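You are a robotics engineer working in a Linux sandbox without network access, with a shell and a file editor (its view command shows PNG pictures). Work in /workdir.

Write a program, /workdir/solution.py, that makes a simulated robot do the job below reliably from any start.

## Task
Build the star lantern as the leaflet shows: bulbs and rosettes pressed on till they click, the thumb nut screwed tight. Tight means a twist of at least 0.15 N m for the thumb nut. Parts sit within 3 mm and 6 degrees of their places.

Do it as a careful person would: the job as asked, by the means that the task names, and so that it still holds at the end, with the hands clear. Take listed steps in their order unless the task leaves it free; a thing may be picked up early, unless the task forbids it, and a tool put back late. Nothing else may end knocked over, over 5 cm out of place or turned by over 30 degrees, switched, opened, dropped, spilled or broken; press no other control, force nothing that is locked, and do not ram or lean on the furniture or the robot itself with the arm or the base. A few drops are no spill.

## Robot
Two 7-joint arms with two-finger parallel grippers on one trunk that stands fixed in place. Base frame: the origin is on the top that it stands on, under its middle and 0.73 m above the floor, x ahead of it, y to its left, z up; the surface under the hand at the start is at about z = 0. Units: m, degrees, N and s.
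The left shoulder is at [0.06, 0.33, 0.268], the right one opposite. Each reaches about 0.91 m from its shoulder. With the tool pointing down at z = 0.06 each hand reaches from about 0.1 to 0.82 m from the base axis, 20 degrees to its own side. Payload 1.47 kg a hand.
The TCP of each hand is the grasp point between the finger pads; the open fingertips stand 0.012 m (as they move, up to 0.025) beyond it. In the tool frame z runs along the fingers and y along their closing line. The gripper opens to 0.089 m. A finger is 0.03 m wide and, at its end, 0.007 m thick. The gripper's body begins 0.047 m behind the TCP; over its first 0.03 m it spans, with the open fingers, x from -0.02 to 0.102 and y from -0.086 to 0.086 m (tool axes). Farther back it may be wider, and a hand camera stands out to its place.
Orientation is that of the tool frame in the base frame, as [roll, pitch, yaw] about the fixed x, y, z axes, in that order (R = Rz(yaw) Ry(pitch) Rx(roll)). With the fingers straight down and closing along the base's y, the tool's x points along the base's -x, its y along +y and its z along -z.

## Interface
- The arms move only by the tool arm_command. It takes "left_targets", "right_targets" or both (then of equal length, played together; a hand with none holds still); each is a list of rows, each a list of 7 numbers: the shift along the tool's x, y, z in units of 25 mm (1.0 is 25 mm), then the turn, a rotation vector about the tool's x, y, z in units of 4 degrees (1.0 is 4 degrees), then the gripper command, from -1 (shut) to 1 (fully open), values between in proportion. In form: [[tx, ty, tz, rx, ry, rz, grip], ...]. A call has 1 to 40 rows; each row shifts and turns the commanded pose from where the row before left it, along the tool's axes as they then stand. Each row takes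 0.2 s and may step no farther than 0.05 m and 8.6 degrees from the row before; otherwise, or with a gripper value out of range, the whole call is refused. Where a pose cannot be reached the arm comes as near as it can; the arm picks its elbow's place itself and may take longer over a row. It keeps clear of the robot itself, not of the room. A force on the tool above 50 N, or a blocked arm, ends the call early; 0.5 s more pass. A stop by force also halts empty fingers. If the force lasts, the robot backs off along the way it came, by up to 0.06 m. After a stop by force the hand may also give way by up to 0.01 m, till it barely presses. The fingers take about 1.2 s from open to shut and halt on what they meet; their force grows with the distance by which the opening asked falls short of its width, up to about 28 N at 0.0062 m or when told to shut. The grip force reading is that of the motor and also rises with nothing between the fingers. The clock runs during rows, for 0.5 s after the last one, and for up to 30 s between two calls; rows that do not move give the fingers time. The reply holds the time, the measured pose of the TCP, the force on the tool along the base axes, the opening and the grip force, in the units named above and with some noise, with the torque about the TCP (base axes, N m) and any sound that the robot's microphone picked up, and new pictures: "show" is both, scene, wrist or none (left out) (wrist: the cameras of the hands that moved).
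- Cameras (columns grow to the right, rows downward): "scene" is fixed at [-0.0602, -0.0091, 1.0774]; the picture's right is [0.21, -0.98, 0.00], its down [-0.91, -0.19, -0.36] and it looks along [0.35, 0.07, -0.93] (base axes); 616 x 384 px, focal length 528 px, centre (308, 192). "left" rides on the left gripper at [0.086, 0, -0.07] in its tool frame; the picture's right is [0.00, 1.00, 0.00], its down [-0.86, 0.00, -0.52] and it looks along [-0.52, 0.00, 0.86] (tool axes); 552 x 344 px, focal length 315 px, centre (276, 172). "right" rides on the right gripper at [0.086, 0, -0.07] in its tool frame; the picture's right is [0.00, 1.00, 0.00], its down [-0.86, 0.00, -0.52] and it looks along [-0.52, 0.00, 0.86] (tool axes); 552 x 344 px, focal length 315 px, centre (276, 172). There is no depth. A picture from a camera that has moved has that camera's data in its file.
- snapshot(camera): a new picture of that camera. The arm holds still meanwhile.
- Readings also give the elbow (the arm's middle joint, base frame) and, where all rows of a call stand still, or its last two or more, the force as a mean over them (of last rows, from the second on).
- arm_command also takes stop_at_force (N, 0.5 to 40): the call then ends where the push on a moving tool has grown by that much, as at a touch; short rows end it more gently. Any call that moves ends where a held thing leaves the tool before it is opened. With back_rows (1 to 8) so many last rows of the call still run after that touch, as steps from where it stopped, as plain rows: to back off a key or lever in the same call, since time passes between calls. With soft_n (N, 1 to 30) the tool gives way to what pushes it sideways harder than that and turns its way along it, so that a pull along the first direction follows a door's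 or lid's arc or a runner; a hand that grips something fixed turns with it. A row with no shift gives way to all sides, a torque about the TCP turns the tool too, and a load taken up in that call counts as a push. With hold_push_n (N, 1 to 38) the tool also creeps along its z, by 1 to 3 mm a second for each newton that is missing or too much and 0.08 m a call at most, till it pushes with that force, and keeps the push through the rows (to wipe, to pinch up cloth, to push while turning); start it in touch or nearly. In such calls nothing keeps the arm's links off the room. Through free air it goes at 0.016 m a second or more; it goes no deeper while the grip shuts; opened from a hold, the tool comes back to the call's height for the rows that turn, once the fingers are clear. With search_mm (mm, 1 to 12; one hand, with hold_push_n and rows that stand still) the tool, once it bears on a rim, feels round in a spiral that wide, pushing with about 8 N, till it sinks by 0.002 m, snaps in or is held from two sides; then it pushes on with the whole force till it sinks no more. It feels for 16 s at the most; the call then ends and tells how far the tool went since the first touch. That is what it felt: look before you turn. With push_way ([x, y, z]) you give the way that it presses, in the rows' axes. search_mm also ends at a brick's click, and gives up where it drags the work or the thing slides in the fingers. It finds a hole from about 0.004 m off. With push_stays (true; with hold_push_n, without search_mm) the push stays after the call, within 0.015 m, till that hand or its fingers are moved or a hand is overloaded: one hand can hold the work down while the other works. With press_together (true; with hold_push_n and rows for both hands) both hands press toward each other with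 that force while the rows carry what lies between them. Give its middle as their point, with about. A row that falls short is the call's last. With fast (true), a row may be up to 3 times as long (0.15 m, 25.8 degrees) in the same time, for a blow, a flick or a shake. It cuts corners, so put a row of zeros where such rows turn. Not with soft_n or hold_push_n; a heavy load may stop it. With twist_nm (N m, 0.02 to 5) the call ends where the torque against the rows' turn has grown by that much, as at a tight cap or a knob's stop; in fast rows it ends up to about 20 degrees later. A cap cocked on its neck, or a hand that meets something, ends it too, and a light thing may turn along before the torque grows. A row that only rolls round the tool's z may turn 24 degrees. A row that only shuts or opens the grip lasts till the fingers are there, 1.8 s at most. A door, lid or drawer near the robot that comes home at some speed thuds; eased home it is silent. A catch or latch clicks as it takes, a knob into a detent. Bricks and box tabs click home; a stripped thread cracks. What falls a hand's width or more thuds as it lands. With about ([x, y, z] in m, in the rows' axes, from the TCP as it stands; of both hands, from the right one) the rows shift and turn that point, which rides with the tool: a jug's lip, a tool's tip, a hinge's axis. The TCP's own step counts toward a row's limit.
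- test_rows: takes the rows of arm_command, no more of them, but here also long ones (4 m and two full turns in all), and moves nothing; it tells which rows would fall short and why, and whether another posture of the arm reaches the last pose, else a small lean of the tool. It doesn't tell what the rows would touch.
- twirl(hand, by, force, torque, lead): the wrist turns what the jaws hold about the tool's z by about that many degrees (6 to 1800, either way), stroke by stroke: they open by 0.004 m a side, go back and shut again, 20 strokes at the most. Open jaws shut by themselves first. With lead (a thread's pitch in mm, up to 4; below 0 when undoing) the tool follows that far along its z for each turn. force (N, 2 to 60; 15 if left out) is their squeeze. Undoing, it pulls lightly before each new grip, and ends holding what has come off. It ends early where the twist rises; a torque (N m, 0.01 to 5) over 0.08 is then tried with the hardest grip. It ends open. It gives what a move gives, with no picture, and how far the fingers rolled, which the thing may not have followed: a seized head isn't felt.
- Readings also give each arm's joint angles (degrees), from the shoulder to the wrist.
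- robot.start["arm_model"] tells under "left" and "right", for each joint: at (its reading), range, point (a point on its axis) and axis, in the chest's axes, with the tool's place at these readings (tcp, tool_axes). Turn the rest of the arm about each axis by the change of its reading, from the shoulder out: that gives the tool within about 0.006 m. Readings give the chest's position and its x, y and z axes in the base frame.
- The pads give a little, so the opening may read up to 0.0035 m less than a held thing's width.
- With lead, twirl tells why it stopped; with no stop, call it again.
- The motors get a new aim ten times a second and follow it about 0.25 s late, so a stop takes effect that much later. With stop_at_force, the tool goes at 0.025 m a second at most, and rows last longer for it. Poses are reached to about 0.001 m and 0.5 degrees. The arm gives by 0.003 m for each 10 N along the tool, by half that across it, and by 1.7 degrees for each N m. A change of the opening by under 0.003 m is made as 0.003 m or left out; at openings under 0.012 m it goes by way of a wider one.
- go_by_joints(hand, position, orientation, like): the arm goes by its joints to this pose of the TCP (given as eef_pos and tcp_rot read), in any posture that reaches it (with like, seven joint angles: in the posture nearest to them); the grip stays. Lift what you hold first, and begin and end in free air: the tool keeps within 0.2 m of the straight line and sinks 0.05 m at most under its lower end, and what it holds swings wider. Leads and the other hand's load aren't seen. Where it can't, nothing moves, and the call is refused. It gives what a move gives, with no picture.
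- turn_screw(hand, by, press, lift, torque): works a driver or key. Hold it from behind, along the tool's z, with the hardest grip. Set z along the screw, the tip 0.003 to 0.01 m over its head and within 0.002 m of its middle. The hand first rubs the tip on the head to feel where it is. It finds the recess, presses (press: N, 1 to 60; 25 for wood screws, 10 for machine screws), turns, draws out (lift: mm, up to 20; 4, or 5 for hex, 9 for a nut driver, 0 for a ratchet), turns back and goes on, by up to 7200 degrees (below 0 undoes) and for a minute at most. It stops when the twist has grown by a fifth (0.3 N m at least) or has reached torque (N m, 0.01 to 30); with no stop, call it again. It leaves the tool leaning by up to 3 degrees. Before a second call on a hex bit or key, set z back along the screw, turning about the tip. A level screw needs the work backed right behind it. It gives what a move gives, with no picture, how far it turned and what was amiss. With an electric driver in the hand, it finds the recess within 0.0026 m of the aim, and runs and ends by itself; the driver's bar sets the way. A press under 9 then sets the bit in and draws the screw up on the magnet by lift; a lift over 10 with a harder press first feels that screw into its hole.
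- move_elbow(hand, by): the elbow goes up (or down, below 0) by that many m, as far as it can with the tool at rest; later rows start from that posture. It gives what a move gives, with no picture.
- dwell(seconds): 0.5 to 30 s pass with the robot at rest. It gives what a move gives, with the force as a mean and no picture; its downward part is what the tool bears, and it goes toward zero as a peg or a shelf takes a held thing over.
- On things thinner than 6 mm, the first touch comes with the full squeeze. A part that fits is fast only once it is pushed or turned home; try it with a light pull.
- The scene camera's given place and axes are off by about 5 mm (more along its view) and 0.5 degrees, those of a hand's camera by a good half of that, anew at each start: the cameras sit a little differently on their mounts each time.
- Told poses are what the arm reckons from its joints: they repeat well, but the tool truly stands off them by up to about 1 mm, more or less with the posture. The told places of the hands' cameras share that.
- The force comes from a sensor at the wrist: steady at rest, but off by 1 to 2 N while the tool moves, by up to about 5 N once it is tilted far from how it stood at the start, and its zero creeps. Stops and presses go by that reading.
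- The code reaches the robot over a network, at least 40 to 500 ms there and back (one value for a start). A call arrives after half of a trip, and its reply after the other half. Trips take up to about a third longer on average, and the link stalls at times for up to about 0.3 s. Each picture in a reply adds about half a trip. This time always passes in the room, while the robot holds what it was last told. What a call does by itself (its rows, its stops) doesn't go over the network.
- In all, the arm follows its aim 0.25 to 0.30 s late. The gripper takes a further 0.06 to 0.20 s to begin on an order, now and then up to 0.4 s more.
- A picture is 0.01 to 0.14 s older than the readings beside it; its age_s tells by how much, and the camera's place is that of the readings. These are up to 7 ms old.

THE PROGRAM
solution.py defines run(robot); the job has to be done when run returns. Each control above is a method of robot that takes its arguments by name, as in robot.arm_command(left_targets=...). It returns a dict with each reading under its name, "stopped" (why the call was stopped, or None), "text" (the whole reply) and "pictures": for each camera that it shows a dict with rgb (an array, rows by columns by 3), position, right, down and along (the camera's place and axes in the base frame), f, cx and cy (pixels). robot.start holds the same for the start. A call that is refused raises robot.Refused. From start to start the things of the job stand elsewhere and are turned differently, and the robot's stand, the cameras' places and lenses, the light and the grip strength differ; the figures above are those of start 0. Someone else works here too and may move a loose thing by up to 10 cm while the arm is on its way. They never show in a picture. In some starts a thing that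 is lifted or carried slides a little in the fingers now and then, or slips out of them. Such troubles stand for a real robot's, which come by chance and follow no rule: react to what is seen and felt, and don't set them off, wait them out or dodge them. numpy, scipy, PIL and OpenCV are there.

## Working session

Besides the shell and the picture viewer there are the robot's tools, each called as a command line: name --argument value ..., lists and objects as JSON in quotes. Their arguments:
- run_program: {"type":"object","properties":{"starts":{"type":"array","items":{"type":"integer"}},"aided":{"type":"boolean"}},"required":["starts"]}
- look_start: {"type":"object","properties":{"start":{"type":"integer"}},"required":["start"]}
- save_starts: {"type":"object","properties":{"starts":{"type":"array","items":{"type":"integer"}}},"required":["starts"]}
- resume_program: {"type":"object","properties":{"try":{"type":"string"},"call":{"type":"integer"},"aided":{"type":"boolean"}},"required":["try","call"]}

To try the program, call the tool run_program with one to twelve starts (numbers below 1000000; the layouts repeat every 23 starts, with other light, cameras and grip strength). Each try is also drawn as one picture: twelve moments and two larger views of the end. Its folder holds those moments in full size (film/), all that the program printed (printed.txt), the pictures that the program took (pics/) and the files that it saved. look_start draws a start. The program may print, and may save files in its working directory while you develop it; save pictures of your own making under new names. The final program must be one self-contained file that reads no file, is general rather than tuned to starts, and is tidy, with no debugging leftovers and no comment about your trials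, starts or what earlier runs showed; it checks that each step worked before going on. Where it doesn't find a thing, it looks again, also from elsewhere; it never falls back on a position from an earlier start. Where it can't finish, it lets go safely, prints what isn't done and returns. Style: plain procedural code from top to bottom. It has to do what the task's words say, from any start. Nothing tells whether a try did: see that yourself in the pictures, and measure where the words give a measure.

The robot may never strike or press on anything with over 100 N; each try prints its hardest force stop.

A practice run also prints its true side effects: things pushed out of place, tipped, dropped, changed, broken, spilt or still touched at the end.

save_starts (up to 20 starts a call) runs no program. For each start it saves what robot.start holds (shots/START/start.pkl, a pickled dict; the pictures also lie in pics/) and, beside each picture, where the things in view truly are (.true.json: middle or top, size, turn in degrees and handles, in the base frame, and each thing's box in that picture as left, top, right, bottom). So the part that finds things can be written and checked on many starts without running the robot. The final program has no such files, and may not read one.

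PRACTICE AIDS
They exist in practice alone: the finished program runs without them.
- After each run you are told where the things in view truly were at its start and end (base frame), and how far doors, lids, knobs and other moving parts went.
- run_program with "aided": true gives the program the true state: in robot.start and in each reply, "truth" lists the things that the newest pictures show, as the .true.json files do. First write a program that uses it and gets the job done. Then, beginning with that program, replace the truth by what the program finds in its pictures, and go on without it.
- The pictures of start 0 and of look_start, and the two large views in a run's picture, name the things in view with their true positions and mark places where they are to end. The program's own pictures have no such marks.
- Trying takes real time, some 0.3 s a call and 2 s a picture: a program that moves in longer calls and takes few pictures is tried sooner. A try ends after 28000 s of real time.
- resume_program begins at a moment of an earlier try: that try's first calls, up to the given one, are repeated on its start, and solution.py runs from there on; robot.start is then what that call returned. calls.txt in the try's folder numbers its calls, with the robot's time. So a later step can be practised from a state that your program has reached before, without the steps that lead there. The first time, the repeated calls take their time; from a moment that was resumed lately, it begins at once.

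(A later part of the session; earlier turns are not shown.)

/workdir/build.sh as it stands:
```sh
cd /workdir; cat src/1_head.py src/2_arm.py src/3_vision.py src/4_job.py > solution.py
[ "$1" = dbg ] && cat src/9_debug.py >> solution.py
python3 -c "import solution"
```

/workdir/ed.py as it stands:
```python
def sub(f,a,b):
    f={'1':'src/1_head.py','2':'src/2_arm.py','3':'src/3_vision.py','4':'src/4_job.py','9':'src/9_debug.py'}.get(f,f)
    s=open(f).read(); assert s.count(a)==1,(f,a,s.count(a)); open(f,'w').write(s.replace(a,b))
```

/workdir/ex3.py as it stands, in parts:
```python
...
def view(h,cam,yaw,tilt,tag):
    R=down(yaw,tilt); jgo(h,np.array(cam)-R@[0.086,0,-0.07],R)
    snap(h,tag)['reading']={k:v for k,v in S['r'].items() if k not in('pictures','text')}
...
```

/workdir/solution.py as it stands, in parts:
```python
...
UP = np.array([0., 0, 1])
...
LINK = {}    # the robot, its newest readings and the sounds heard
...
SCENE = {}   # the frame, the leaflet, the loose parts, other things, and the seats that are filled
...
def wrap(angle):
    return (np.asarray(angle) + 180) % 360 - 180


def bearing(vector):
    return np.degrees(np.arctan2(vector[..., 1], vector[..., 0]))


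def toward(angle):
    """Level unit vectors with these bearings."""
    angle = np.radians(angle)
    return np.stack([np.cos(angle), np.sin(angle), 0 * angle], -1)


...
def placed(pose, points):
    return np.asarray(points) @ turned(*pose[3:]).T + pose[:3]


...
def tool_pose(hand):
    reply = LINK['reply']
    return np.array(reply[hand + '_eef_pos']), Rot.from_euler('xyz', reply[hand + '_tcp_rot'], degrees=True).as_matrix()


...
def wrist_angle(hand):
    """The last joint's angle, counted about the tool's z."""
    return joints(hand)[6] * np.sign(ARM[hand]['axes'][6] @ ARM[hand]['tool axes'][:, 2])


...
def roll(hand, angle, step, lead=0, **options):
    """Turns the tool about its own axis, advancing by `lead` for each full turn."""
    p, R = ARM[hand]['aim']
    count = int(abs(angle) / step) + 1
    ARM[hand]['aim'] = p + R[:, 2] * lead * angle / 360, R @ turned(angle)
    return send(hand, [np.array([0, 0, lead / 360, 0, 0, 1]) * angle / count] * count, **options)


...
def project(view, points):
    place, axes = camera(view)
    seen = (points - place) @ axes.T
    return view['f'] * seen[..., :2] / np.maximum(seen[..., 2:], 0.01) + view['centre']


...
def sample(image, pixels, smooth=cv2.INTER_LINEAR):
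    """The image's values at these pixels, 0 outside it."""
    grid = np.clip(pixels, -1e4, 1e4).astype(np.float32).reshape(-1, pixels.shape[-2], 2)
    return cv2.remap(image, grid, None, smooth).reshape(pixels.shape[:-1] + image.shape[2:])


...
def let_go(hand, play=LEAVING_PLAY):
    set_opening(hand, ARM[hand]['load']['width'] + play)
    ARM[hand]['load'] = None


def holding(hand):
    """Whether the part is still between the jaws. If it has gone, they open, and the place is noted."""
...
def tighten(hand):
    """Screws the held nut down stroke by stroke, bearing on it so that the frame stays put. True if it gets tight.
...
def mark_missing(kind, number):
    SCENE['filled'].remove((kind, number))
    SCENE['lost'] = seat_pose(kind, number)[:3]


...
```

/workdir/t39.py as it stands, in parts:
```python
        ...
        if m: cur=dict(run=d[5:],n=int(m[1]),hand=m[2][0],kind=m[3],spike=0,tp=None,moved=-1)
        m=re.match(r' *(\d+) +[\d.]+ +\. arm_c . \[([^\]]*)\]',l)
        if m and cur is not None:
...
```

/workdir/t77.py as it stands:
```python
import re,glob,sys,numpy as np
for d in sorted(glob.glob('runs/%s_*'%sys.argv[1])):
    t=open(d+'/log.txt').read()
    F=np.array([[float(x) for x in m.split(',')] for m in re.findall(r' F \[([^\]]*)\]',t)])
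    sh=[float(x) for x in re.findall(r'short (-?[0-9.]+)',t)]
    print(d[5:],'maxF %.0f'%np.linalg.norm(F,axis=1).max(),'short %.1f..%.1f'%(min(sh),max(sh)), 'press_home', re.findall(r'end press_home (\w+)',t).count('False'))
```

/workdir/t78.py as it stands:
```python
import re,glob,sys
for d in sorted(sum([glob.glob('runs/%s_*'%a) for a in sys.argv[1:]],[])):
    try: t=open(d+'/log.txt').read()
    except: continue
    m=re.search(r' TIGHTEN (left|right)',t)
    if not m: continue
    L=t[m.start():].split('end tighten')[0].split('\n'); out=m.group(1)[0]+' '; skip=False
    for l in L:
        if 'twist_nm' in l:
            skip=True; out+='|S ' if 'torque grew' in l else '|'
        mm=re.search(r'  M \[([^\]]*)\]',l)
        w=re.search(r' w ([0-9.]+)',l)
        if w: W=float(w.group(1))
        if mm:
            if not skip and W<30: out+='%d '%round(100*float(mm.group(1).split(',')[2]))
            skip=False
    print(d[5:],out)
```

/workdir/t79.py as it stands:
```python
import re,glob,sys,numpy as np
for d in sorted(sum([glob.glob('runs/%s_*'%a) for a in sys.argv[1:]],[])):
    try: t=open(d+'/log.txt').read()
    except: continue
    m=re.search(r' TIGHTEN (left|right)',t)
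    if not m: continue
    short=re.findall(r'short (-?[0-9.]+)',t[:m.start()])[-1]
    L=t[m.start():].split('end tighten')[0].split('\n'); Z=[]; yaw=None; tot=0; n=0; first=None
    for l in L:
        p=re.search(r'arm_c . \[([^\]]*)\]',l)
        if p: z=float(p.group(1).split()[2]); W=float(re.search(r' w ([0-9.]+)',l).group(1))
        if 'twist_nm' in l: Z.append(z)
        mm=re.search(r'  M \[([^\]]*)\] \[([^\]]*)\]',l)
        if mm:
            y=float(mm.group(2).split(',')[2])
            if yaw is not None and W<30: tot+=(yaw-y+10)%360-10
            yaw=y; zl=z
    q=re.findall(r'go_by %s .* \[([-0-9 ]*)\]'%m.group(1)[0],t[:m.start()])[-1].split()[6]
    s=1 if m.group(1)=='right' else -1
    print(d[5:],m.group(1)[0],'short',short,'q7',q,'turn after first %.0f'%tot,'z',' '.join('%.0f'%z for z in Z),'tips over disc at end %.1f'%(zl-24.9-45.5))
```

run_program --starts '[68,70,74,78,79,80,81,82]'

```text
start 68: the program ran to its end; ended at 1177 s after 817 calls; force stops 0; side effects: none; picture: runs/032_start68/film.png
truly, at the start (base frame, m): lantern frame middle [0.369, 0.066, 0.029], turned -86.0 degrees; star point middle [0.244, -0.266, 0.019], turned -86.0 degrees; star point middle [0.229, -0.124, 0.019], turned -3.0 degrees; star point middle [0.247, -0.378, 0.019], turned -40.0 degrees; star point middle [0.595, -0.216, 0.019], turned -162.0 degrees; star point middle [0.456, -0.114, 0.019], turned -26.0 degrees; centre disc middle [0.346, -0.245, 0.006], turned -177.0 degrees; plug-in bulb middle [0.304, 0.356, 0.007], turned 176.0 degrees; rosette middle [0.143, 0.07, 0.009], turned -131.0 degrees; plug-in bulb middle [0.239, 0.311, 0.007], turned 56.0 degrees; rosette middle [0.414, 0.388, 0.009], turned -81.0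 degrees; plug-in bulb middle [0.144, -0.021, 0.007], turned 126.0 degrees; rosette middle [0.282, 0.247, 0.009], turned 58.0 degrees; plug-in bulb middle [0.302, 0.442, 0.007], turned 92.0 degrees; rosette middle [0.397, 0.311, 0.009], turned 17.0 degrees; plug-in bulb middle [0.154, 0.132, 0.007], turned 80.0 degrees
truly, at the end (base frame, m): lantern frame middle [0.363, 0.063, 0.029], turned -68.0 degrees; star point middle [0.322, 0.008, 0.025], turned -122.0 degrees; star point middle [0.411, 0.082, 0.025], turned 22.0 degrees; star point middle [0.297, 0.074, 0.025], turned 166.0 degrees; star point middle [0.351, 0.12, 0.025], turned 94.0 degrees; star point middle [0.393, 0.013, 0.025], turned -50.0 degrees; centre disc middle [0.355, 0.06, 0.039], turned -155.0 degrees; rosette middle [0.298, 0.127, 0.015], turned -166.0 degrees; rosette middle [0.402, 0.134, 0.015], turned -158.0 degrees; rosette middle [0.44, 0.038, 0.015], turned 44.0 degrees; rosette middle [0.273, 0.027, 0.015], turned -6.0 degrees; rosette middle [0.361, -0.028, 0.015], turned -111.0 degrees; thumb nut middle [0.355, 0.059, 0.057], turned -111.0 degrees; lower pole middle [0.307, 0.593, 0.042], turned -87.0 degrees; slotted hub middle [0.233, 0.494, 0.011], turned -87.0 degrees; upper pole middle [0.397, 0.598, 0.063], turned -87.0 degrees
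The thumb nut is tight: 0.24 N m after 5.77 turns.
The lantern is built.
filled 17 cpu 71

start 70: the program ran to its end; ended at 1164 s after 804 calls; force stops 0; side effects: none; picture: runs/032_start70/film.png
truly, at the start (base frame, m): lantern frame middle [0.272, 0.054, 0.029], turned 176.0 degrees; star point middle [0.285, -0.182, 0.019], turned -167.0 degrees; star point middle [0.267, -0.282, 0.019], turned 18.0 degrees; star point middle [0.384, -0.414, 0.019], turned 16.0 degrees; star point middle [0.394, -0.173, 0.019], turned 82.0 degrees; star point middle [0.559, -0.329, 0.019], turned -152.0 degrees; centre disc middle [0.227, -0.408, 0.006], turned -76.0 degrees; plug-in bulb middle [0.235, 0.303, 0.007], turned 176.0 degrees; rosette middle [0.306, 0.299, 0.009], turned 98.0 degrees; plug-in bulb middle [0.338, 0.357, 0.007], turned 131.0 degrees; plug-in bulb middle [0.419, 0.3, 0.007], turned 76.0 degrees; rosette middle [0.448, 0.173, 0.009], turned 41.0 degrees; plug-in bulb middle [0.478, 0.413, 0.007], turned 174.0 degrees; rosette middle [0.59, 0.286, 0.009], turned 123.0 degrees; plug-in bulb middle [0.18, 0.394, 0.007], turned 175.0 degrees; rosette middle [0.485, 0.347, 0.009], turned 44.0 degrees
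truly, at the end (base frame, m): lantern frame middle [0.263, 0.048, 0.029], turned 144.0 degrees; star point middle [0.233, 0.006, 0.025], turned -126.0 degrees; star point middle [0.325, 0.075, 0.025], turned 18.0 degrees; star point middle [0.268, 0.116, 0.025], turned 90.0 degrees; star point middle [0.303, 0.006, 0.025], turned -54.0 degrees; star point middle [0.21, 0.074, 0.025], turned 162.0 degrees; centre disc middle [0.268, 0.056, 0.039], turned -47.0 degrees; rosette middle [0.352, 0.029, 0.015], turned 50.0 degrees; rosette middle [0.216, 0.126, 0.015], turned 67.0 degrees; rosette middle [0.268, -0.033, 0.015], turned -64.0 degrees; rosette middle [0.319, 0.127, 0.015], turned 43.0 degrees; rosette middle [0.184, 0.028, 0.015], turned 48.0 degrees; thumb nut middle [0.268, 0.055, 0.057], turned 115.0 degrees; lower pole middle [0.347, 0.546, 0.042], turned -90.0 degrees; collar middle [0.257, 0.546, 0.007], turned -90.0 degrees; slotted hub middle [0.267, 0.451, 0.011], turned -90.0 degrees
The thumb nut is tight: 0.26 N m after 5.85 turns.
The lantern is built.
filled 17 cpu 72

start 74: the program ran to its end; ended at 1486 s after 822 calls; force stops 0; side effects: none; picture: runs/032_start74/film.png
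truly, at the start (base frame, m): lantern frame middle [0.374, -0.015, 0.029], turned -87.0 degrees; star point middle [0.289, -0.263, 0.019], turned -150.0 degrees; star point middle [0.3, -0.364, 0.019], turned -19.0 degrees; star point middle [0.398, -0.244, 0.019], turned 98.0 degrees; star point middle [0.441, -0.4, 0.019], turned -51.0 degrees; centre disc middle [0.158, -0.274, 0.006], turned 24.0 degrees; plug-in bulb middle [0.363, 0.288, 0.007], turned -57.0 degrees; plug-in bulb middle [0.44, 0.247, 0.007], turned 39.0 degrees; rosette middle [0.43, 0.348, 0.009], turned -118.0 degrees; rosette middle [0.284, 0.264, 0.009], turned 13.0 degrees; plug-in bulb middle [0.191, 0.205, 0.007], turned -87.0 degrees; rosette middle [0.197, 0.306, 0.009], turned 99.0 degrees; plug-in bulb middle [0.355, 0.235, 0.007], turned -81.0 degrees; rosette middle [0.258, 0.16, 0.009], turned 123.0 degrees; thumb nut middle [0.475, -0.166, 0.012], turned -6.0 degrees; upper pole middle [0.395, 0.533, 0.063], turned -87.0 degrees
truly, at the end (base frame, m): lantern frame middle [0.367, -0.009, 0.029], turned -68.0 degrees; star point middle [0.398, -0.059, 0.025], turned -50.0 degrees; star point middle [0.327, -0.063, 0.025], turned -122.0 degrees; star point middle [0.301, 0.002, 0.025], turned 166.0 degrees; star point middle [0.355, 0.047, 0.025], turned 94.0 degrees; star point middle [0.415, 0.009, 0.025], turned 22.0 degrees; centre disc middle [0.36, -0.013, 0.039], turned 26.0 degrees; rosette middle [0.406, 0.062, 0.015], turned 178.0 degrees; rosette middle [0.365, -0.101, 0.015], turned -159.0 degrees; rosette middle [0.444, -0.034, 0.015], turned -1.0 degrees; rosette middle [0.277, -0.046, 0.015], turned -15.0 degrees; rosette middle [0.302, 0.055, 0.015],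 turned 88.0 degrees; thumb nut middle [0.359, -0.013, 0.057], turned -24.0 degrees; slotted hub middle [0.231, 0.428, 0.011], turned -87.0 degrees; hub cover middle [0.331, 0.434, 0.004], turned -87.0 degrees
The thumb nut is tight: 0.24 N m after 5.94 turns.
The lantern is built.
filled 17 cpu 76

start 78: the simulator could not run this start; take another

start 79: the program ran to its end; ended at 1462 s after 810 calls; force stops 0; side effects: none; picture: runs/032_start79/film.png
truly, at the start (base frame, m): lantern frame middle [0.367, 0.02, 0.029], turned -91.0 degrees; star point middle [0.273, -0.336, 0.019], turned -43.0 degrees; star point middle [0.129, -0.082, 0.019], turned -110.0 degrees; star point middle [0.365, -0.401, 0.019], turned 86.0 degrees; star point middle [0.322, -0.177, 0.019], turned 106.0 degrees; star point middle [0.471, -0.398, 0.019], turned -161.0 degrees; centre disc middle [0.068, -0.236, 0.006], turned -161.0 degrees; plug-in bulb middle [0.113, 0.055, 0.007], turned 136.0 degrees; rosette middle [0.18, 0.172, 0.009], turned -86.0 degrees; plug-in bulb middle [0.439, 0.165, 0.007], turned -97.0 degrees; rosette middle [0.087, 0.171, 0.009], turned -162.0 degrees; plug-in bulb middle [0.485, 0.18, 0.007], turned 103.0 degrees; rosette middle [0.34, 0.404, 0.009], turned 133.0 degrees; plug-in bulb middle [0.211, 0.047, 0.007], turned -175.0 degrees; rosette middle [0.495, 0.318, 0.009], turned -130.0 degrees; thumb nut middle [0.173, -0.209, 0.012], turned -99.0 degrees
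truly, at the end (base frame, m): lantern frame middle [0.361, 0.023, 0.029], turned -73.0 degrees; star point middle [0.409, 0.038, 0.025], turned 17.0 degrees; star point middle [0.387, -0.029, 0.025], turned -55.0 degrees; star point middle [0.295, 0.039, 0.025], turned 162.0 degrees; star point middle [0.352, 0.081, 0.025], turned 89.0 degrees; star point middle [0.316, -0.028, 0.025], turned -127.0 degrees; centre disc middle [0.352, 0.019, 0.039], turned -159.0 degrees; rosette middle [0.301, 0.092, 0.015], turned -140.0 degrees; rosette middle [0.351, -0.068, 0.015], turned 127.0 degrees; rosette middle [0.435, -0.008, 0.015], turned -126.0 degrees; rosette middle [0.268, -0.006, 0.015], turned 106.0 degrees; rosette middle [0.404, 0.091, 0.015], turned -122.0 degrees; thumb nut middle [0.352, 0.02, 0.057], turned -49.0 degrees; lower pole middle [0.36, 0.576, 0.042], turned -92.0 degrees; collar middle [0.27, 0.58, 0.007], turned -92.0 degrees; slotted hub middle [0.277, 0.484, 0.011], turned -92.0 degrees
The thumb nut is tight: 0.27 N m after 5.96 turns.
The lantern is built.
filled 17 cpu 75

start 80: the program ran to its end; ended at 1403 s after 728 calls; force stops 0; side effects: none; picture: runs/032_start80/film.png
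truly, at the start (base frame, m): lantern frame middle [0.399, 0.018, 0.029], turned -90.0 degrees; star point middle [0.188, 0.1, 0.019], turned 91.0 degrees; star point middle [0.401, -0.208, 0.019], turned -180.0 degrees; star point middle [0.561, -0.295, 0.019], turned -52.0 degrees; star point middle [0.138, -0.062, 0.019], turned -79.0 degrees; centre disc middle [0.406, -0.332, 0.006], turned -49.0 degrees; plug-in bulb middle [0.382, 0.283, 0.007], turned -118.0 degrees; rosette middle [0.149, 0.201, 0.009], turned 147.0 degrees; plug-in bulb middle [0.347, 0.172, 0.007], turned -38.0 degrees; rosette middle [0.584, 0.304, 0.009], turned 138.0 degrees; plug-in bulb middle [0.381, 0.233, 0.007], turned -124.0 degrees; rosette middle [0.49, 0.288, 0.009], turned 48.0 degrees; plug-in bulb middle [0.46, 0.387, 0.007], turned 91.0 degrees; rosette middle [0.333, 0.374, 0.009], turned 0.0 degrees; plug-in bulb middle [0.265, 0.176, 0.007], turned -130.0 degrees; rosette middle [0.291, 0.259, 0.009], turned -16.0 degrees
truly, at the end (base frame, m): lantern frame middle [0.383, 0.014, 0.029], turned -70.0 degrees; star point middle [0.431, 0.031, 0.025], turned 20.0 degrees; star point middle [0.372, 0.071, 0.025], turned 92.0 degrees; star point middle [0.342, -0.04, 0.025], turned -124.0 degrees; star point middle [0.412, -0.037, 0.025], turned -52.0 degrees; star point middle [0.317, 0.027, 0.025], turned 164.0 degrees; centre disc middle [0.375, 0.011, 0.039], turned -14.0 degrees; rosette middle [0.378, -0.077, 0.015], turned 104.0 degrees; rosette middle [0.424, 0.084, 0.015], turned 59.0 degrees; rosette middle [0.459, -0.013, 0.015], turned 17.0 degrees; rosette middle [0.32, 0.08, 0.015], turned -22.0 degrees; rosette middle [0.292, -0.02, 0.015], turned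 -42.0 degrees; thumb nut middle [0.375, 0.011, 0.057], turned 10.0 degrees; slotted hub middle [0.272, 0.461, 0.011], turned -90.0 degrees; upper pole middle [0.443, 0.555, 0.063], turned -90.0 degrees; hub cover middle [0.372, 0.46, 0.004], turned -90.0 degrees
The thumb nut is tight: 0.25 N m after 5.83 turns.
The lantern is built.
filled 17 cpu 64

start 81: the program ran to its end; ended at 1094 s after 758 calls; force stops 0; side effects: none; picture: runs/032_start81/film.png
truly, at the start (base frame, m): lantern frame middle [0.36, 0.073, 0.029], turned -94.0 degrees; star point middle [0.287, -0.276, 0.019], turned -154.0 degrees; star point middle [0.333, -0.137, 0.019], turned 1.0 degrees; star point middle [0.421, -0.278, 0.019], turned 67.0 degrees; centre disc middle [0.161, -0.36, 0.006], turned 145.0 degrees; plug-in bulb middle [0.568, 0.4, 0.007], turned 9.0 degrees; rosette middle [0.381, 0.405, 0.009], turned 95.0 degrees; plug-in bulb middle [0.312, 0.399, 0.007], turned 42.0 degrees; rosette middle [0.411, 0.296, 0.009], turned -135.0 degrees; plug-in bulb middle [0.19, 0.162, 0.007], turned -6.0 degrees; rosette middle [0.237, 0.302, 0.009], turned -155.0 degrees; rosette middle [0.391, 0.229, 0.009], turned -178.0 degrees; plug-in bulb middle [0.291, 0.257, 0.007], turned -111.0 degrees; rosette middle [0.483, 0.252, 0.009], turned -98.0 degrees; thumb nut middle [0.218, -0.071, 0.012], turned 71.0 degrees; lantern leaflet middle [0.609, 0.068, 0.133], turned -95.0 degrees
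truly, at the end (base frame, m): lantern frame middle [0.36, 0.074, 0.029], turned -77.0 degrees; star point middle [0.296, 0.096, 0.025], turned 157.0 degrees; star point middle [0.383, 0.02, 0.025], turned -58.0 degrees; star point middle [0.312, 0.026, 0.025], turned -131.0 degrees; star point middle [0.41, 0.085, 0.025], turned 13.0 degrees; star point middle [0.357, 0.131, 0.025], turned 85.0 degrees; centre disc middle [0.351, 0.073, 0.039], turned 171.0 degrees; rosette middle [0.345, -0.016, 0.015], turned 46.0 degrees; rosette middle [0.266, 0.052, 0.015], turned 178.0 degrees; rosette middle [0.306, 0.147, 0.015], turned -49.0 degrees; rosette middle [0.409, 0.139, 0.015], turned -159.0 degrees; rosette middle [0.433, 0.038, 0.015], turned 44.0 degrees; thumb nut middle [0.352, 0.072, 0.057], turned 66.0 degrees; hub cover middle [0.377, 0.504, 0.004], turned -95.0 degrees; upper pole middle [0.455, 0.593, 0.063], turned -95.0 degrees
The thumb nut is tight: 0.25 N m after 6.05 turns.
The lantern is built.
filled 17 cpu 68

start 82: the program ran to its end; ended at 1096 s after 740 calls; force stops 0; side effects: none; picture: runs/032_start82/film.png
truly, at the start (base frame, m): lantern frame middle [0.355, -0.006, 0.029], turned -85.0 degrees; star point middle [0.637, -0.257, 0.019], turned -118.0 degrees; star point middle [0.32, -0.465, 0.019], turned 166.0 degrees; star point middle [0.464, -0.356, 0.019], turned 128.0 degrees; star point middle [0.434, -0.195, 0.019], turned -22.0 degrees; star point middle [0.331, -0.371, 0.019], turned -7.0 degrees; centre disc middle [0.166, -0.376, 0.006], turned -153.0 degrees; plug-in bulb middle [0.261, 0.192, 0.007], turned -36.0 degrees; rosette middle [0.146, -0.019, 0.009], turned 1.0 degrees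; plug-in bulb middle [0.236, -0.176, 0.007], turned -61.0 degrees; rosette middle [0.351, 0.229, 0.009], turned -144.0 degrees; plug-in bulb middle [0.274, 0.33, 0.007], turned -5.0 degrees; rosette middle [0.213, 0.302, 0.009], turned -175.0 degrees; plug-in bulb middle [0.297, 0.143, 0.007], turned -106.0 degrees; rosette middle [0.183, 0.044, 0.009], turned 13.0 degrees; plug-in bulb middle [0.428, 0.267, 0.007], turned 175.0 degrees
truly, at the end (base frame, m): lantern frame middle [0.352, -0.005, 0.029], turned -66.0 degrees; star point middle [0.338, 0.051, 0.025], turned 97.0 degrees; star point middle [0.314, -0.061, 0.025], turned -120.0 degrees; star point middle [0.285, 0.003, 0.025], turned 168.0 degrees; star point middle [0.385, -0.053, 0.025], turned -48.0 degrees; star point middle [0.399, 0.016, 0.025], turned 25.0 degrees; centre disc middle [0.344, -0.008, 0.039], turned -124.0 degrees; rosette middle [0.354, -0.096, 0.015], turned -98.0 degrees; rosette middle [0.285, 0.056, 0.015], turned 153.0 degrees; rosette middle [0.43, -0.026, 0.015], turned -171.0 degrees; rosette middle [0.387, 0.068, 0.015], turned 104.0 degrees; rosette middle [0.264, -0.045, 0.015], turned -49.0 degrees; thumb nut middle [0.344, -0.008, 0.057], turned 150.0 degrees; lower pole middle [0.286, 0.515, 0.042], turned -84.0 degrees; upper pole middle [0.375, 0.524, 0.063], turned -84.0 degrees; collar middle [0.196, 0.506, 0.007], turned -84.0 degrees
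The thumb nut is tight: 0.24 N m after 5.97 turns.
The lantern is built.
filled 17 cpu 62
```

```bash
cd /workdir && python3 t78.py 032; python3 t79.py 032; python3 t77.py 032; awk '/ TIGHTEN (left|right)/{f=1} f' runs/032_start68/log.txt | sed -E 's/ +/ /g; s/\| stops so far.*//; s/head pan, tilt: [^]]*\]//; s/\. arm_c . //; s/the torque grew.*//' | awk '/ M \[/{printf " %s\n", substr($0, index($0,"M [")); p=0; next} {if(p) printf "\n"; printf "%s", $0; p=1}' | cut -c1-150 | awk '/end tighten/{exit} {print}' | tail -42
```

```text
032_start68 r |||||||||S 14 16 14 23 24 27 26 
032_start70 r |||||||||S 16 17 21 22 24 29 27 32 
032_start74 l |||||||||S -1 3 7 7 7 9 11 11 15 14 16 19 23 28 33 
032_start79 l ||||||||S 22 6 11 30 30 29 
032_start80 r |||||||||S 11 13 16 17 19 23 26 25 
032_start81 l |||||||||S 9 10 13 16 21 22 19 25 27 26 
032_start82 l |||||||||S 20 20 22 22 25 21 20 21 24 24 27 23 29 
032_start68 r short 8.8 q7 -23 turn after first 2036 z 84 79 78 78 78 78 78 78 78 tips over disc at end 7.4
032_start70 r short 9.0 q7 62 turn after first 2177 z 84 79 78 78 78 78 78 78 78 tips over disc at end 6.7
032_start74 l short 8.5 q7 -9 turn after first 2083 z 83 78 79 78 78 79 78 79 79 tips over disc at end 7.8
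032_start79 l short 8.8 q7 145 turn after first 1903 z 84 78 78 78 79 79 79 79 tips over disc at end 8.2
032_start80 r short 9.2 q7 64 turn after first 2120 z 85 78 79 78 79 78 79 79 78 tips over disc at end 7.7
032_start81 l short 9.6 q7 -143 turn after first 2181 z 84 78 79 79 79 78 78 78 79 tips over disc at end 8.0
032_start82 l short 9.1 q7 21 turn after first 2044 z 83 79 78 79 79 78 78 79 79 tips over disc at end 7.3
032_start68 maxF 34 short 1.2..30.4 press_home 0
032_start70 maxF 33 short 1.2..30.3 press_home 0
032_start74 maxF 31 short 0.9..30.7 press_home 0
032_start79 maxF 30 short 0.8..30.3 press_home 0
032_start80 maxF 34 short 0.1..30.5 press_home 0
032_start81 maxF 31 short -0.1..29.9 press_home 0
032_start82 maxF 30 short 1.0..30.4 press_home 0
 768 1093.4 [356.7 60.6 78.4] F [0.8, -1.4, 3.5] ('M', 0.03) w 26.5 {'twist_nm': 0.09}  M [-0.02, -0.07, 0.03] [-179.9, 0.0, -60.6]
 769 1098.6 [356.7 60.6 78.4] F [1.6, -1.7, 0.0] w 26.5 
 770 1099.4 [355.8 61.6 78.3] F [-0.4, -0.1, -0.9] w 37.7 
 771 1100.6 [355.3 61.8 78.9] F [-0.3, -0.1, -0.7] w 37.7  M [0.01, -0.06, 0.0] [-180.0, 0.0, -152.3]
 772 1103.7 [355.3 61.9 78.8] F [-0.6, -0.2, -1.0] w 37.7 
 773 1104.5 [355.5 61.5 78.9] F [0.2, -1.8, -0.3] w 26.5 
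 774 1105.9 [355.5 61.4 78.9] F [0.5, -1.1, 4.0] w 26.5 
 775 1106.7 [356.3 61.1 78.2] F [2.1, 0.4, 2.1] ('M', 0.02) w 26.5 {'twist_nm': 0.09}  M [-0.05, -0.04, 0.02] [-179.8, 0.2, -61.4]
 776 1114.3 [356.3 61.1 78.1] F [-0.3, 0.0, -0.7] w 37.7 
 777 1116.0 [354.8 60.7 76.3] F [-0.6, 0.3, -0.9] w 37.7  M [-0.02, -0.09, 0.0] [179.7, -0.3, -152.4]
 778 1119.0 [354.7 60.5 78.4] F [-0.3, -0.4, -0.8] w 37.7 
 779 1119.8 [354.6 60.8 78.6] F [-0.7, 1.0, -0.5] w 26.5 
 780 1121.3 [354.6 60.8 78.5] F [0.3, 1.8, 2.3] w 26.5 
 781 1122.1 [354.6 60.8 78.5] F [-0.3, 0.9, 4.2] w 26.5 
 782 1122.9 [355.5 59. 77.8] F [0.8, -1.7, 3.3] ('M', 0.04) w 26.5 {'twist_nm': 0.09}  M [-0.03, -0.03, 0.04] [-179.9, -0.4, -60.4]
 783 1128.1 [355.5 59. 77.8] F [0.0, -1.3, 1.9] w 26.5 
 784 1129.0 [354.8 60.3 77.5] F [-0.4, 0.0, -0.9] w 37.2 
 785 1130.4 [354.3 60.2 76.9] F [-0.3, 0.0, -0.9] w 37.2  M [0.02, -0.06, 0.0] [-179.9, 0.3, -151.8]
 786 1133.4 [354.5 60.7 78.9] F [-0.4, 0.4, -0.8] w 37.2 
 787 1134.2 [354.9 60.4 79.2] F [0.2, -1.5, -0.1] w 26.8 
 788 1135.7 [354.9 60.4 79.2] F [1.0, 0.3, 2.0] w 26.8 
 789 1136.5 [354.9 60.4 79.2] F [0.4, -0.7, 4.4] w 26.8 
 790 1137.3 [355. 59.9 78.4] F [0.3, -0.7, 4.4] ('M', 0.02) w 26.8 {'twist_nm': 0.09}  M [0.12, -0.02, 0.02] [-179.9, -0.1, -60.6]
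 791 1142.9 [355. 59.9 78.4] F [0.0, 1.6, 1.3] w 26.8 
 792 1143.8 [354.9 59.3 78. ] F [-0.4, -0.3, -0.9] w 38.5 
 793 1145.0 [355.2 58.8 78.2] F [0.3, -0.5, -0.9] w 38.5  M [0.1, 0.02, 0.01] [-179.9, -0.1, -151.6]
 794 1148.0 [355.1 59.2 78.3] F [0.0, -0.5, -0.7] w 38.5 
 795 1148.8 [355. 59.5 78.5] F [-0.4, 0.5, -0.2] w 26.8 
 796 1150.0 [354.9 59.5 78.5] F [0.7, 1.4, 2.1] w 26.8 
 797 1150.9 [354.9 59.5 78.5] F [0.1, 0.5, 4.4] w 26.8 
 798 1151.7 [355. 59.4 78. ] F [0.0, 0.2, 0.1] ('M', -0.07) w 26.8 {'twist_nm': 0.09} stopped in row 14 (right hand):  M [0.05, -0.05, -0.07] [-180.0,
 799 1155.0 [355. 59.4 78. ] F [-0.5, -1.1, 6.4] w 26.8 
 800 1156.0 [355. 59.3 78. ] F [-0.6, 0.1, 7.2] w 26.8 
 801 1156.8 [355. 59.3 78. ] F [0.2, -0.5, 8.8] w 26.8 
 802 1157.7 [355. 59.3 78. ] F [0.4, -0.9, 8.5] w 26.8  M [0.11, 0.11, 0.14] [179.9, -0.4, 64.3]
 803 1158.7 [355. 59.3 77.9] F [0.1, -0.7, 8.8] w 26.8  M [0.01, -0.1, 0.16] [180.0, -0.4, 61.6]
 804 1159.7 [355. 59.3 77.9] F [0.2, -0.9, 8.6] w 26.8  M [0.01, 0.0, 0.14] [180.0, -0.5, 59.0]
 805 1160.7 [355. 59.3 77.8] F [-0.1, -1.1, 8.0] w 26.8  M [0.01, -0.12, 0.23] [-180.0, -0.7, 56.5]
 806 1161.9 [355. 59.3 77.8] F [0.4, -1.3, 8.6] w 26.8  M [0.09, -0.09, 0.24] [180.0, -0.3, 54.0]
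 807 1162.9 [355. 59.3 77.8] F [1.2, -0.2, 6.3] w 26.8  M [0.0, -0.09, 0.27] [-179.9, -0.4, 51.7]
 808 1163.9 [355. 59.3 77.8] F [1.5, -0.2, 6.5] w 26.8  M [0.13, 0.01, 0.26] [-179.9, -0.3, 49.3]
 809 1165.0 [355.1 59.4 77.8] F [1.3, 0.6, 2.0] w 26.8 
```

```bash
cd /workdir && cat > e8.py <<'E'
from ed import sub
sub('4','''        before = wrist_angle(hand)
        snug = roll(hand, max(120 - before, 1), 12,''','''        before = bearing(tool_pose(hand)[1][:, 0])
        snug = roll(hand, max(120 - wrist_angle(hand), 1), 12,''')
sub('4',"        angle += wrist_angle(hand) - before\n","        angle += 170 + wrap(before - bearing(tool_pose(hand)[1][:, 0]) - 170)\n")
sub('4','''    if seated and kind == 'thumb nut' and not tighten(hand):
        let_go(hand)
        raise RuntimeError('the thumb nut does not get tight')
''','''    if seated and kind == 'thumb nut':
        seated = tighten(hand)
        if not seated and holding(hand):
            let_go(hand)
            raise RuntimeError('the thumb nut does not get tight')
''')
sub('4','''        SCENE['lost'] = tool_pose(hand)[0] * [1, 1, 0]
''','''        print('A %s has slipped out of the %s hand.' % (load['kind'], hand))
        SCENE['lost'] = tool_pose(hand)[0] * [1, 1, 0]
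''')
sub('4','''def mark_missing(kind, number):
''','''def mark_missing(kind, number):
    print('A %s is not fast on its seat.' % kind)
''')
sub('4',"        print('The lantern is built.')","        print('The lantern is built; %d clicks were heard.' % LINK['clicks'])")
E
python3 e8.py && bash build.sh && wc solution.py && grep -n -i -E "open\(|pickle|truth|trial|run [0-9]|start [0-9]|debug|TODO" solution.py; awk 'length>140' solution.py | wc -l; python3 -m pyflakes solution.py 2>&1 | head; python3 - <<'E'
import ast,re
s=open('/workdir/solution.py').read(); t=ast.parse(s)
names=[n.name for n in t.body if isinstance(n,ast.FunctionDef)]+[x.id for n in t.body if isinstance(n,ast.Assign) for tg in n.targets for x in ast.walk(tg) if isinstance(x,ast.Name)]
used={n.id for n in ast.walk(t) if isinstance(n,ast.Name) and isinstance(n.ctx,ast.Load)}
print('unused',[n for n in names if n not in used])
import builtins
defined={n.id for n in ast.walk(t) if isinstance(n,ast.Name) and not isinstance(n.ctx,ast.Load)}|{n.name for n in ast.walk(t) if isinstance(n,(ast.FunctionDef,ast.ExceptHandler))}|{n.arg for n in ast.walk(t) if isinstance(n,ast.arg)}|{a.asname or a.name for n in ast.walk(t) if isinstance(n,(ast.Import,ast.ImportFrom)) for a in n.names}
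print('undefined',used-defined-set(dir(builtins)))
E
sed -n '/^def nip_up/,/^def secure/p' solution.py
```

```text
 1628 10763 83733 solution.py
717:        trials = best + np.stack(grid, -1).reshape(-1, 3)
718:        turns = Rot.from_euler('z', -trials[:, 2:], degrees=True).as_matrix()
719:        edges, normals = points @ turns + (trials * [1, 1, 0])[:, None], outward @ turns
721:        best, score = trials[scores.argmax()], scores.max()
3
python3.13: No module named pyflakes
unused ['run']
undefined set()
def nip_up(hand, unloaded):
    """Turns the snug nut on in small steps. Returns the twist that at least three readings reached."""
    twists = [0, 0, 0]
    bear_down(hand, 9)
    while twists[-3] < TWIST_AIMED_AT and len(twists) < 30 and wrist_angle(hand) < 165:
        twists = sorted(twists + [roll(hand, 2.5, 2)[hand + '_moment'][2] - unloaded])
    return twists[-3]


def tighten(hand):
    """Screws the held nut down stroke by stroke, bearing on it so that the frame stays put. True if it gets tight.

    The fingers can creep down the nut, so a twist counts only while their tips are clear of the disc.
    """
    width, unloaded = ARM[hand]['load']['width'], LINK['reply'][hand + '_moment'][2]
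    on_disc, angle = seat_pose('thumb nut', 0)[2] + tip_length(width), 0
    for _ in range(16):
        bear_down(hand, 5)
        before = bearing(tool_pose(hand)[1][:, 0])
        snug = roll(hand, max(120 - wrist_angle(hand), 1), 12, THREAD_PITCH, twist_nm=0.09)['stopped']
        twist = nip_up(hand, unloaded) if snug else 0
        angle += 170 + wrap(before - bearing(tool_pose(hand)[1][:, 0]) - 170)
        tips_clear = tool_pose(hand)[0][2] > on_disc + 0.003
        ease_off(hand)
        if twist > TWIST_ACCEPTED and tips_clear:
            print('The thumb nut is tight: %.2f N m after %.2f turns.' % (twist, angle / 360))
            return True
        set_opening(hand, width + TAKING_PLAY)
        roll(hand, -160 - wrist_angle(hand), 23)
        p, R = ARM[hand]['aim'] = tool_pose(hand)
        glide(hand, np.r_[p[:2], on_disc + 0.009], pointing(bearing(R[:, 0])))
        if abs(set_opening(hand, 0) - width) > 0.003:
            break
    return False


def put_on(hand):
    """Mounts the held part. If it does not find its seat it is set down, to be taken afresh."""
    load, clicks = ARM[hand]['load'], LINK['clicks']
    kind = load['kind']
    number, side = hover(hand, kind, free_seats(kind), load['heading'], load['at'], KINDS[kind]['entry'] + np.array([0.007, 0.003]))
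    seated = number is not None and feel_into_seat(hand, number)
    if seated and kind == 'rosette':
        press(hand, 20, clicks)
        ease_off(hand)
    if seated and LINK['clicks'] == clicks:
        seated = track_frame(look(hand)) and apart(load_pose(hand), seat_pose(kind, number)) < 0.004
    if seated and kind == 'thumb nut':
        seated = tighten(hand)
        if not seated and holding(hand):
            let_go(hand)
            raise RuntimeError('the thumb nut does not get tight')
    if seated:
        let_go(hand)
    rise(hand)
    if seated:
        SCENE['filled'].append((kind, number))
        if not (KINDS[kind]['clicks'] and LINK['clicks'] > clicks) and not secure(hand, kind, number):
            mark_missing(kind, number)
    elif holding(hand):
        SCENE['missed'].append((kind, number, side // 90))
        set_down(hand)


def secure(hand, kind, number):
```

```bash
cd /workdir && sed -i 's/\btrials\b/guesses/g' src/3_vision.py && cat > e9.py <<'E'
from ed import sub
sub('3','''    return np.linalg.lstsq(np.vstack([across for across, _ in lines]), np.hstack([across @ point for across, point in lines]), rcond=None)[0]
''','''    return np.linalg.lstsq(np.vstack([across for across, _ in lines]),
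                           np.hstack([across @ point for across, point in lines]), rcond=None)[0]
''')
E
python3 e9.py; bash build.sh; awk 'length>140 {print FNR": "$0}' solution.py
```

```text
145:     return np.select([np.hypot(x - 0.048, y) < 0.004, to_peg < 0.004, (flank < 0.096) & (v > 0.004), plate], [0.017, 0.014, 0.011, PLATE_TOP])
925:         middle, rim = (sample(view['grey'], project(view, placed(pose, radius * toward(np.arange(0, 360, 30)) + (facing > 0) * height * UP)))
```

```bash
cd /workdir && cat > e10.py <<'E'
from ed import sub
sub('1',"(v > 0.004), plate], [0.017,","(v > 0.004), plate],\n                     [0.017,")
sub('3','''        middle, rim = (sample(view['grey'], project(view, placed(pose, radius * toward(np.arange(0, 360, 30)) + (facing > 0) * height * UP)))
                       for radius in (0.002, 0.0085))
''','''        near_end, circle = (facing > 0) * height * UP, toward(np.arange(0, 360, 30))
        middle, rim = (sample(view['grey'], project(view, placed(pose, near_end + radius * circle))) for radius in (0.002, 0.0085))
''')
E
python3 e10.py; bash build.sh; awk 'length>140' solution.py | wc -l; tail -5 solution.py; md5sum solution.py
```

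```text
0
    except (RuntimeError, robot.Refused) as trouble:
        missing = ['%s (%d)' % (kind, len(free_seats(kind))) for kind in KINDS if free_seats(kind)]
        print('Not finished: %s. Not mounted: %s.' % (trouble, ', '.join(missing)))
    for hand in sorted(SIDE, key=lambda hand: tool_pose(hand)[0][2]):
        withdraw(hand)
b6189fc2d9f16c771ed5f92312c5ed61  solution.py
```

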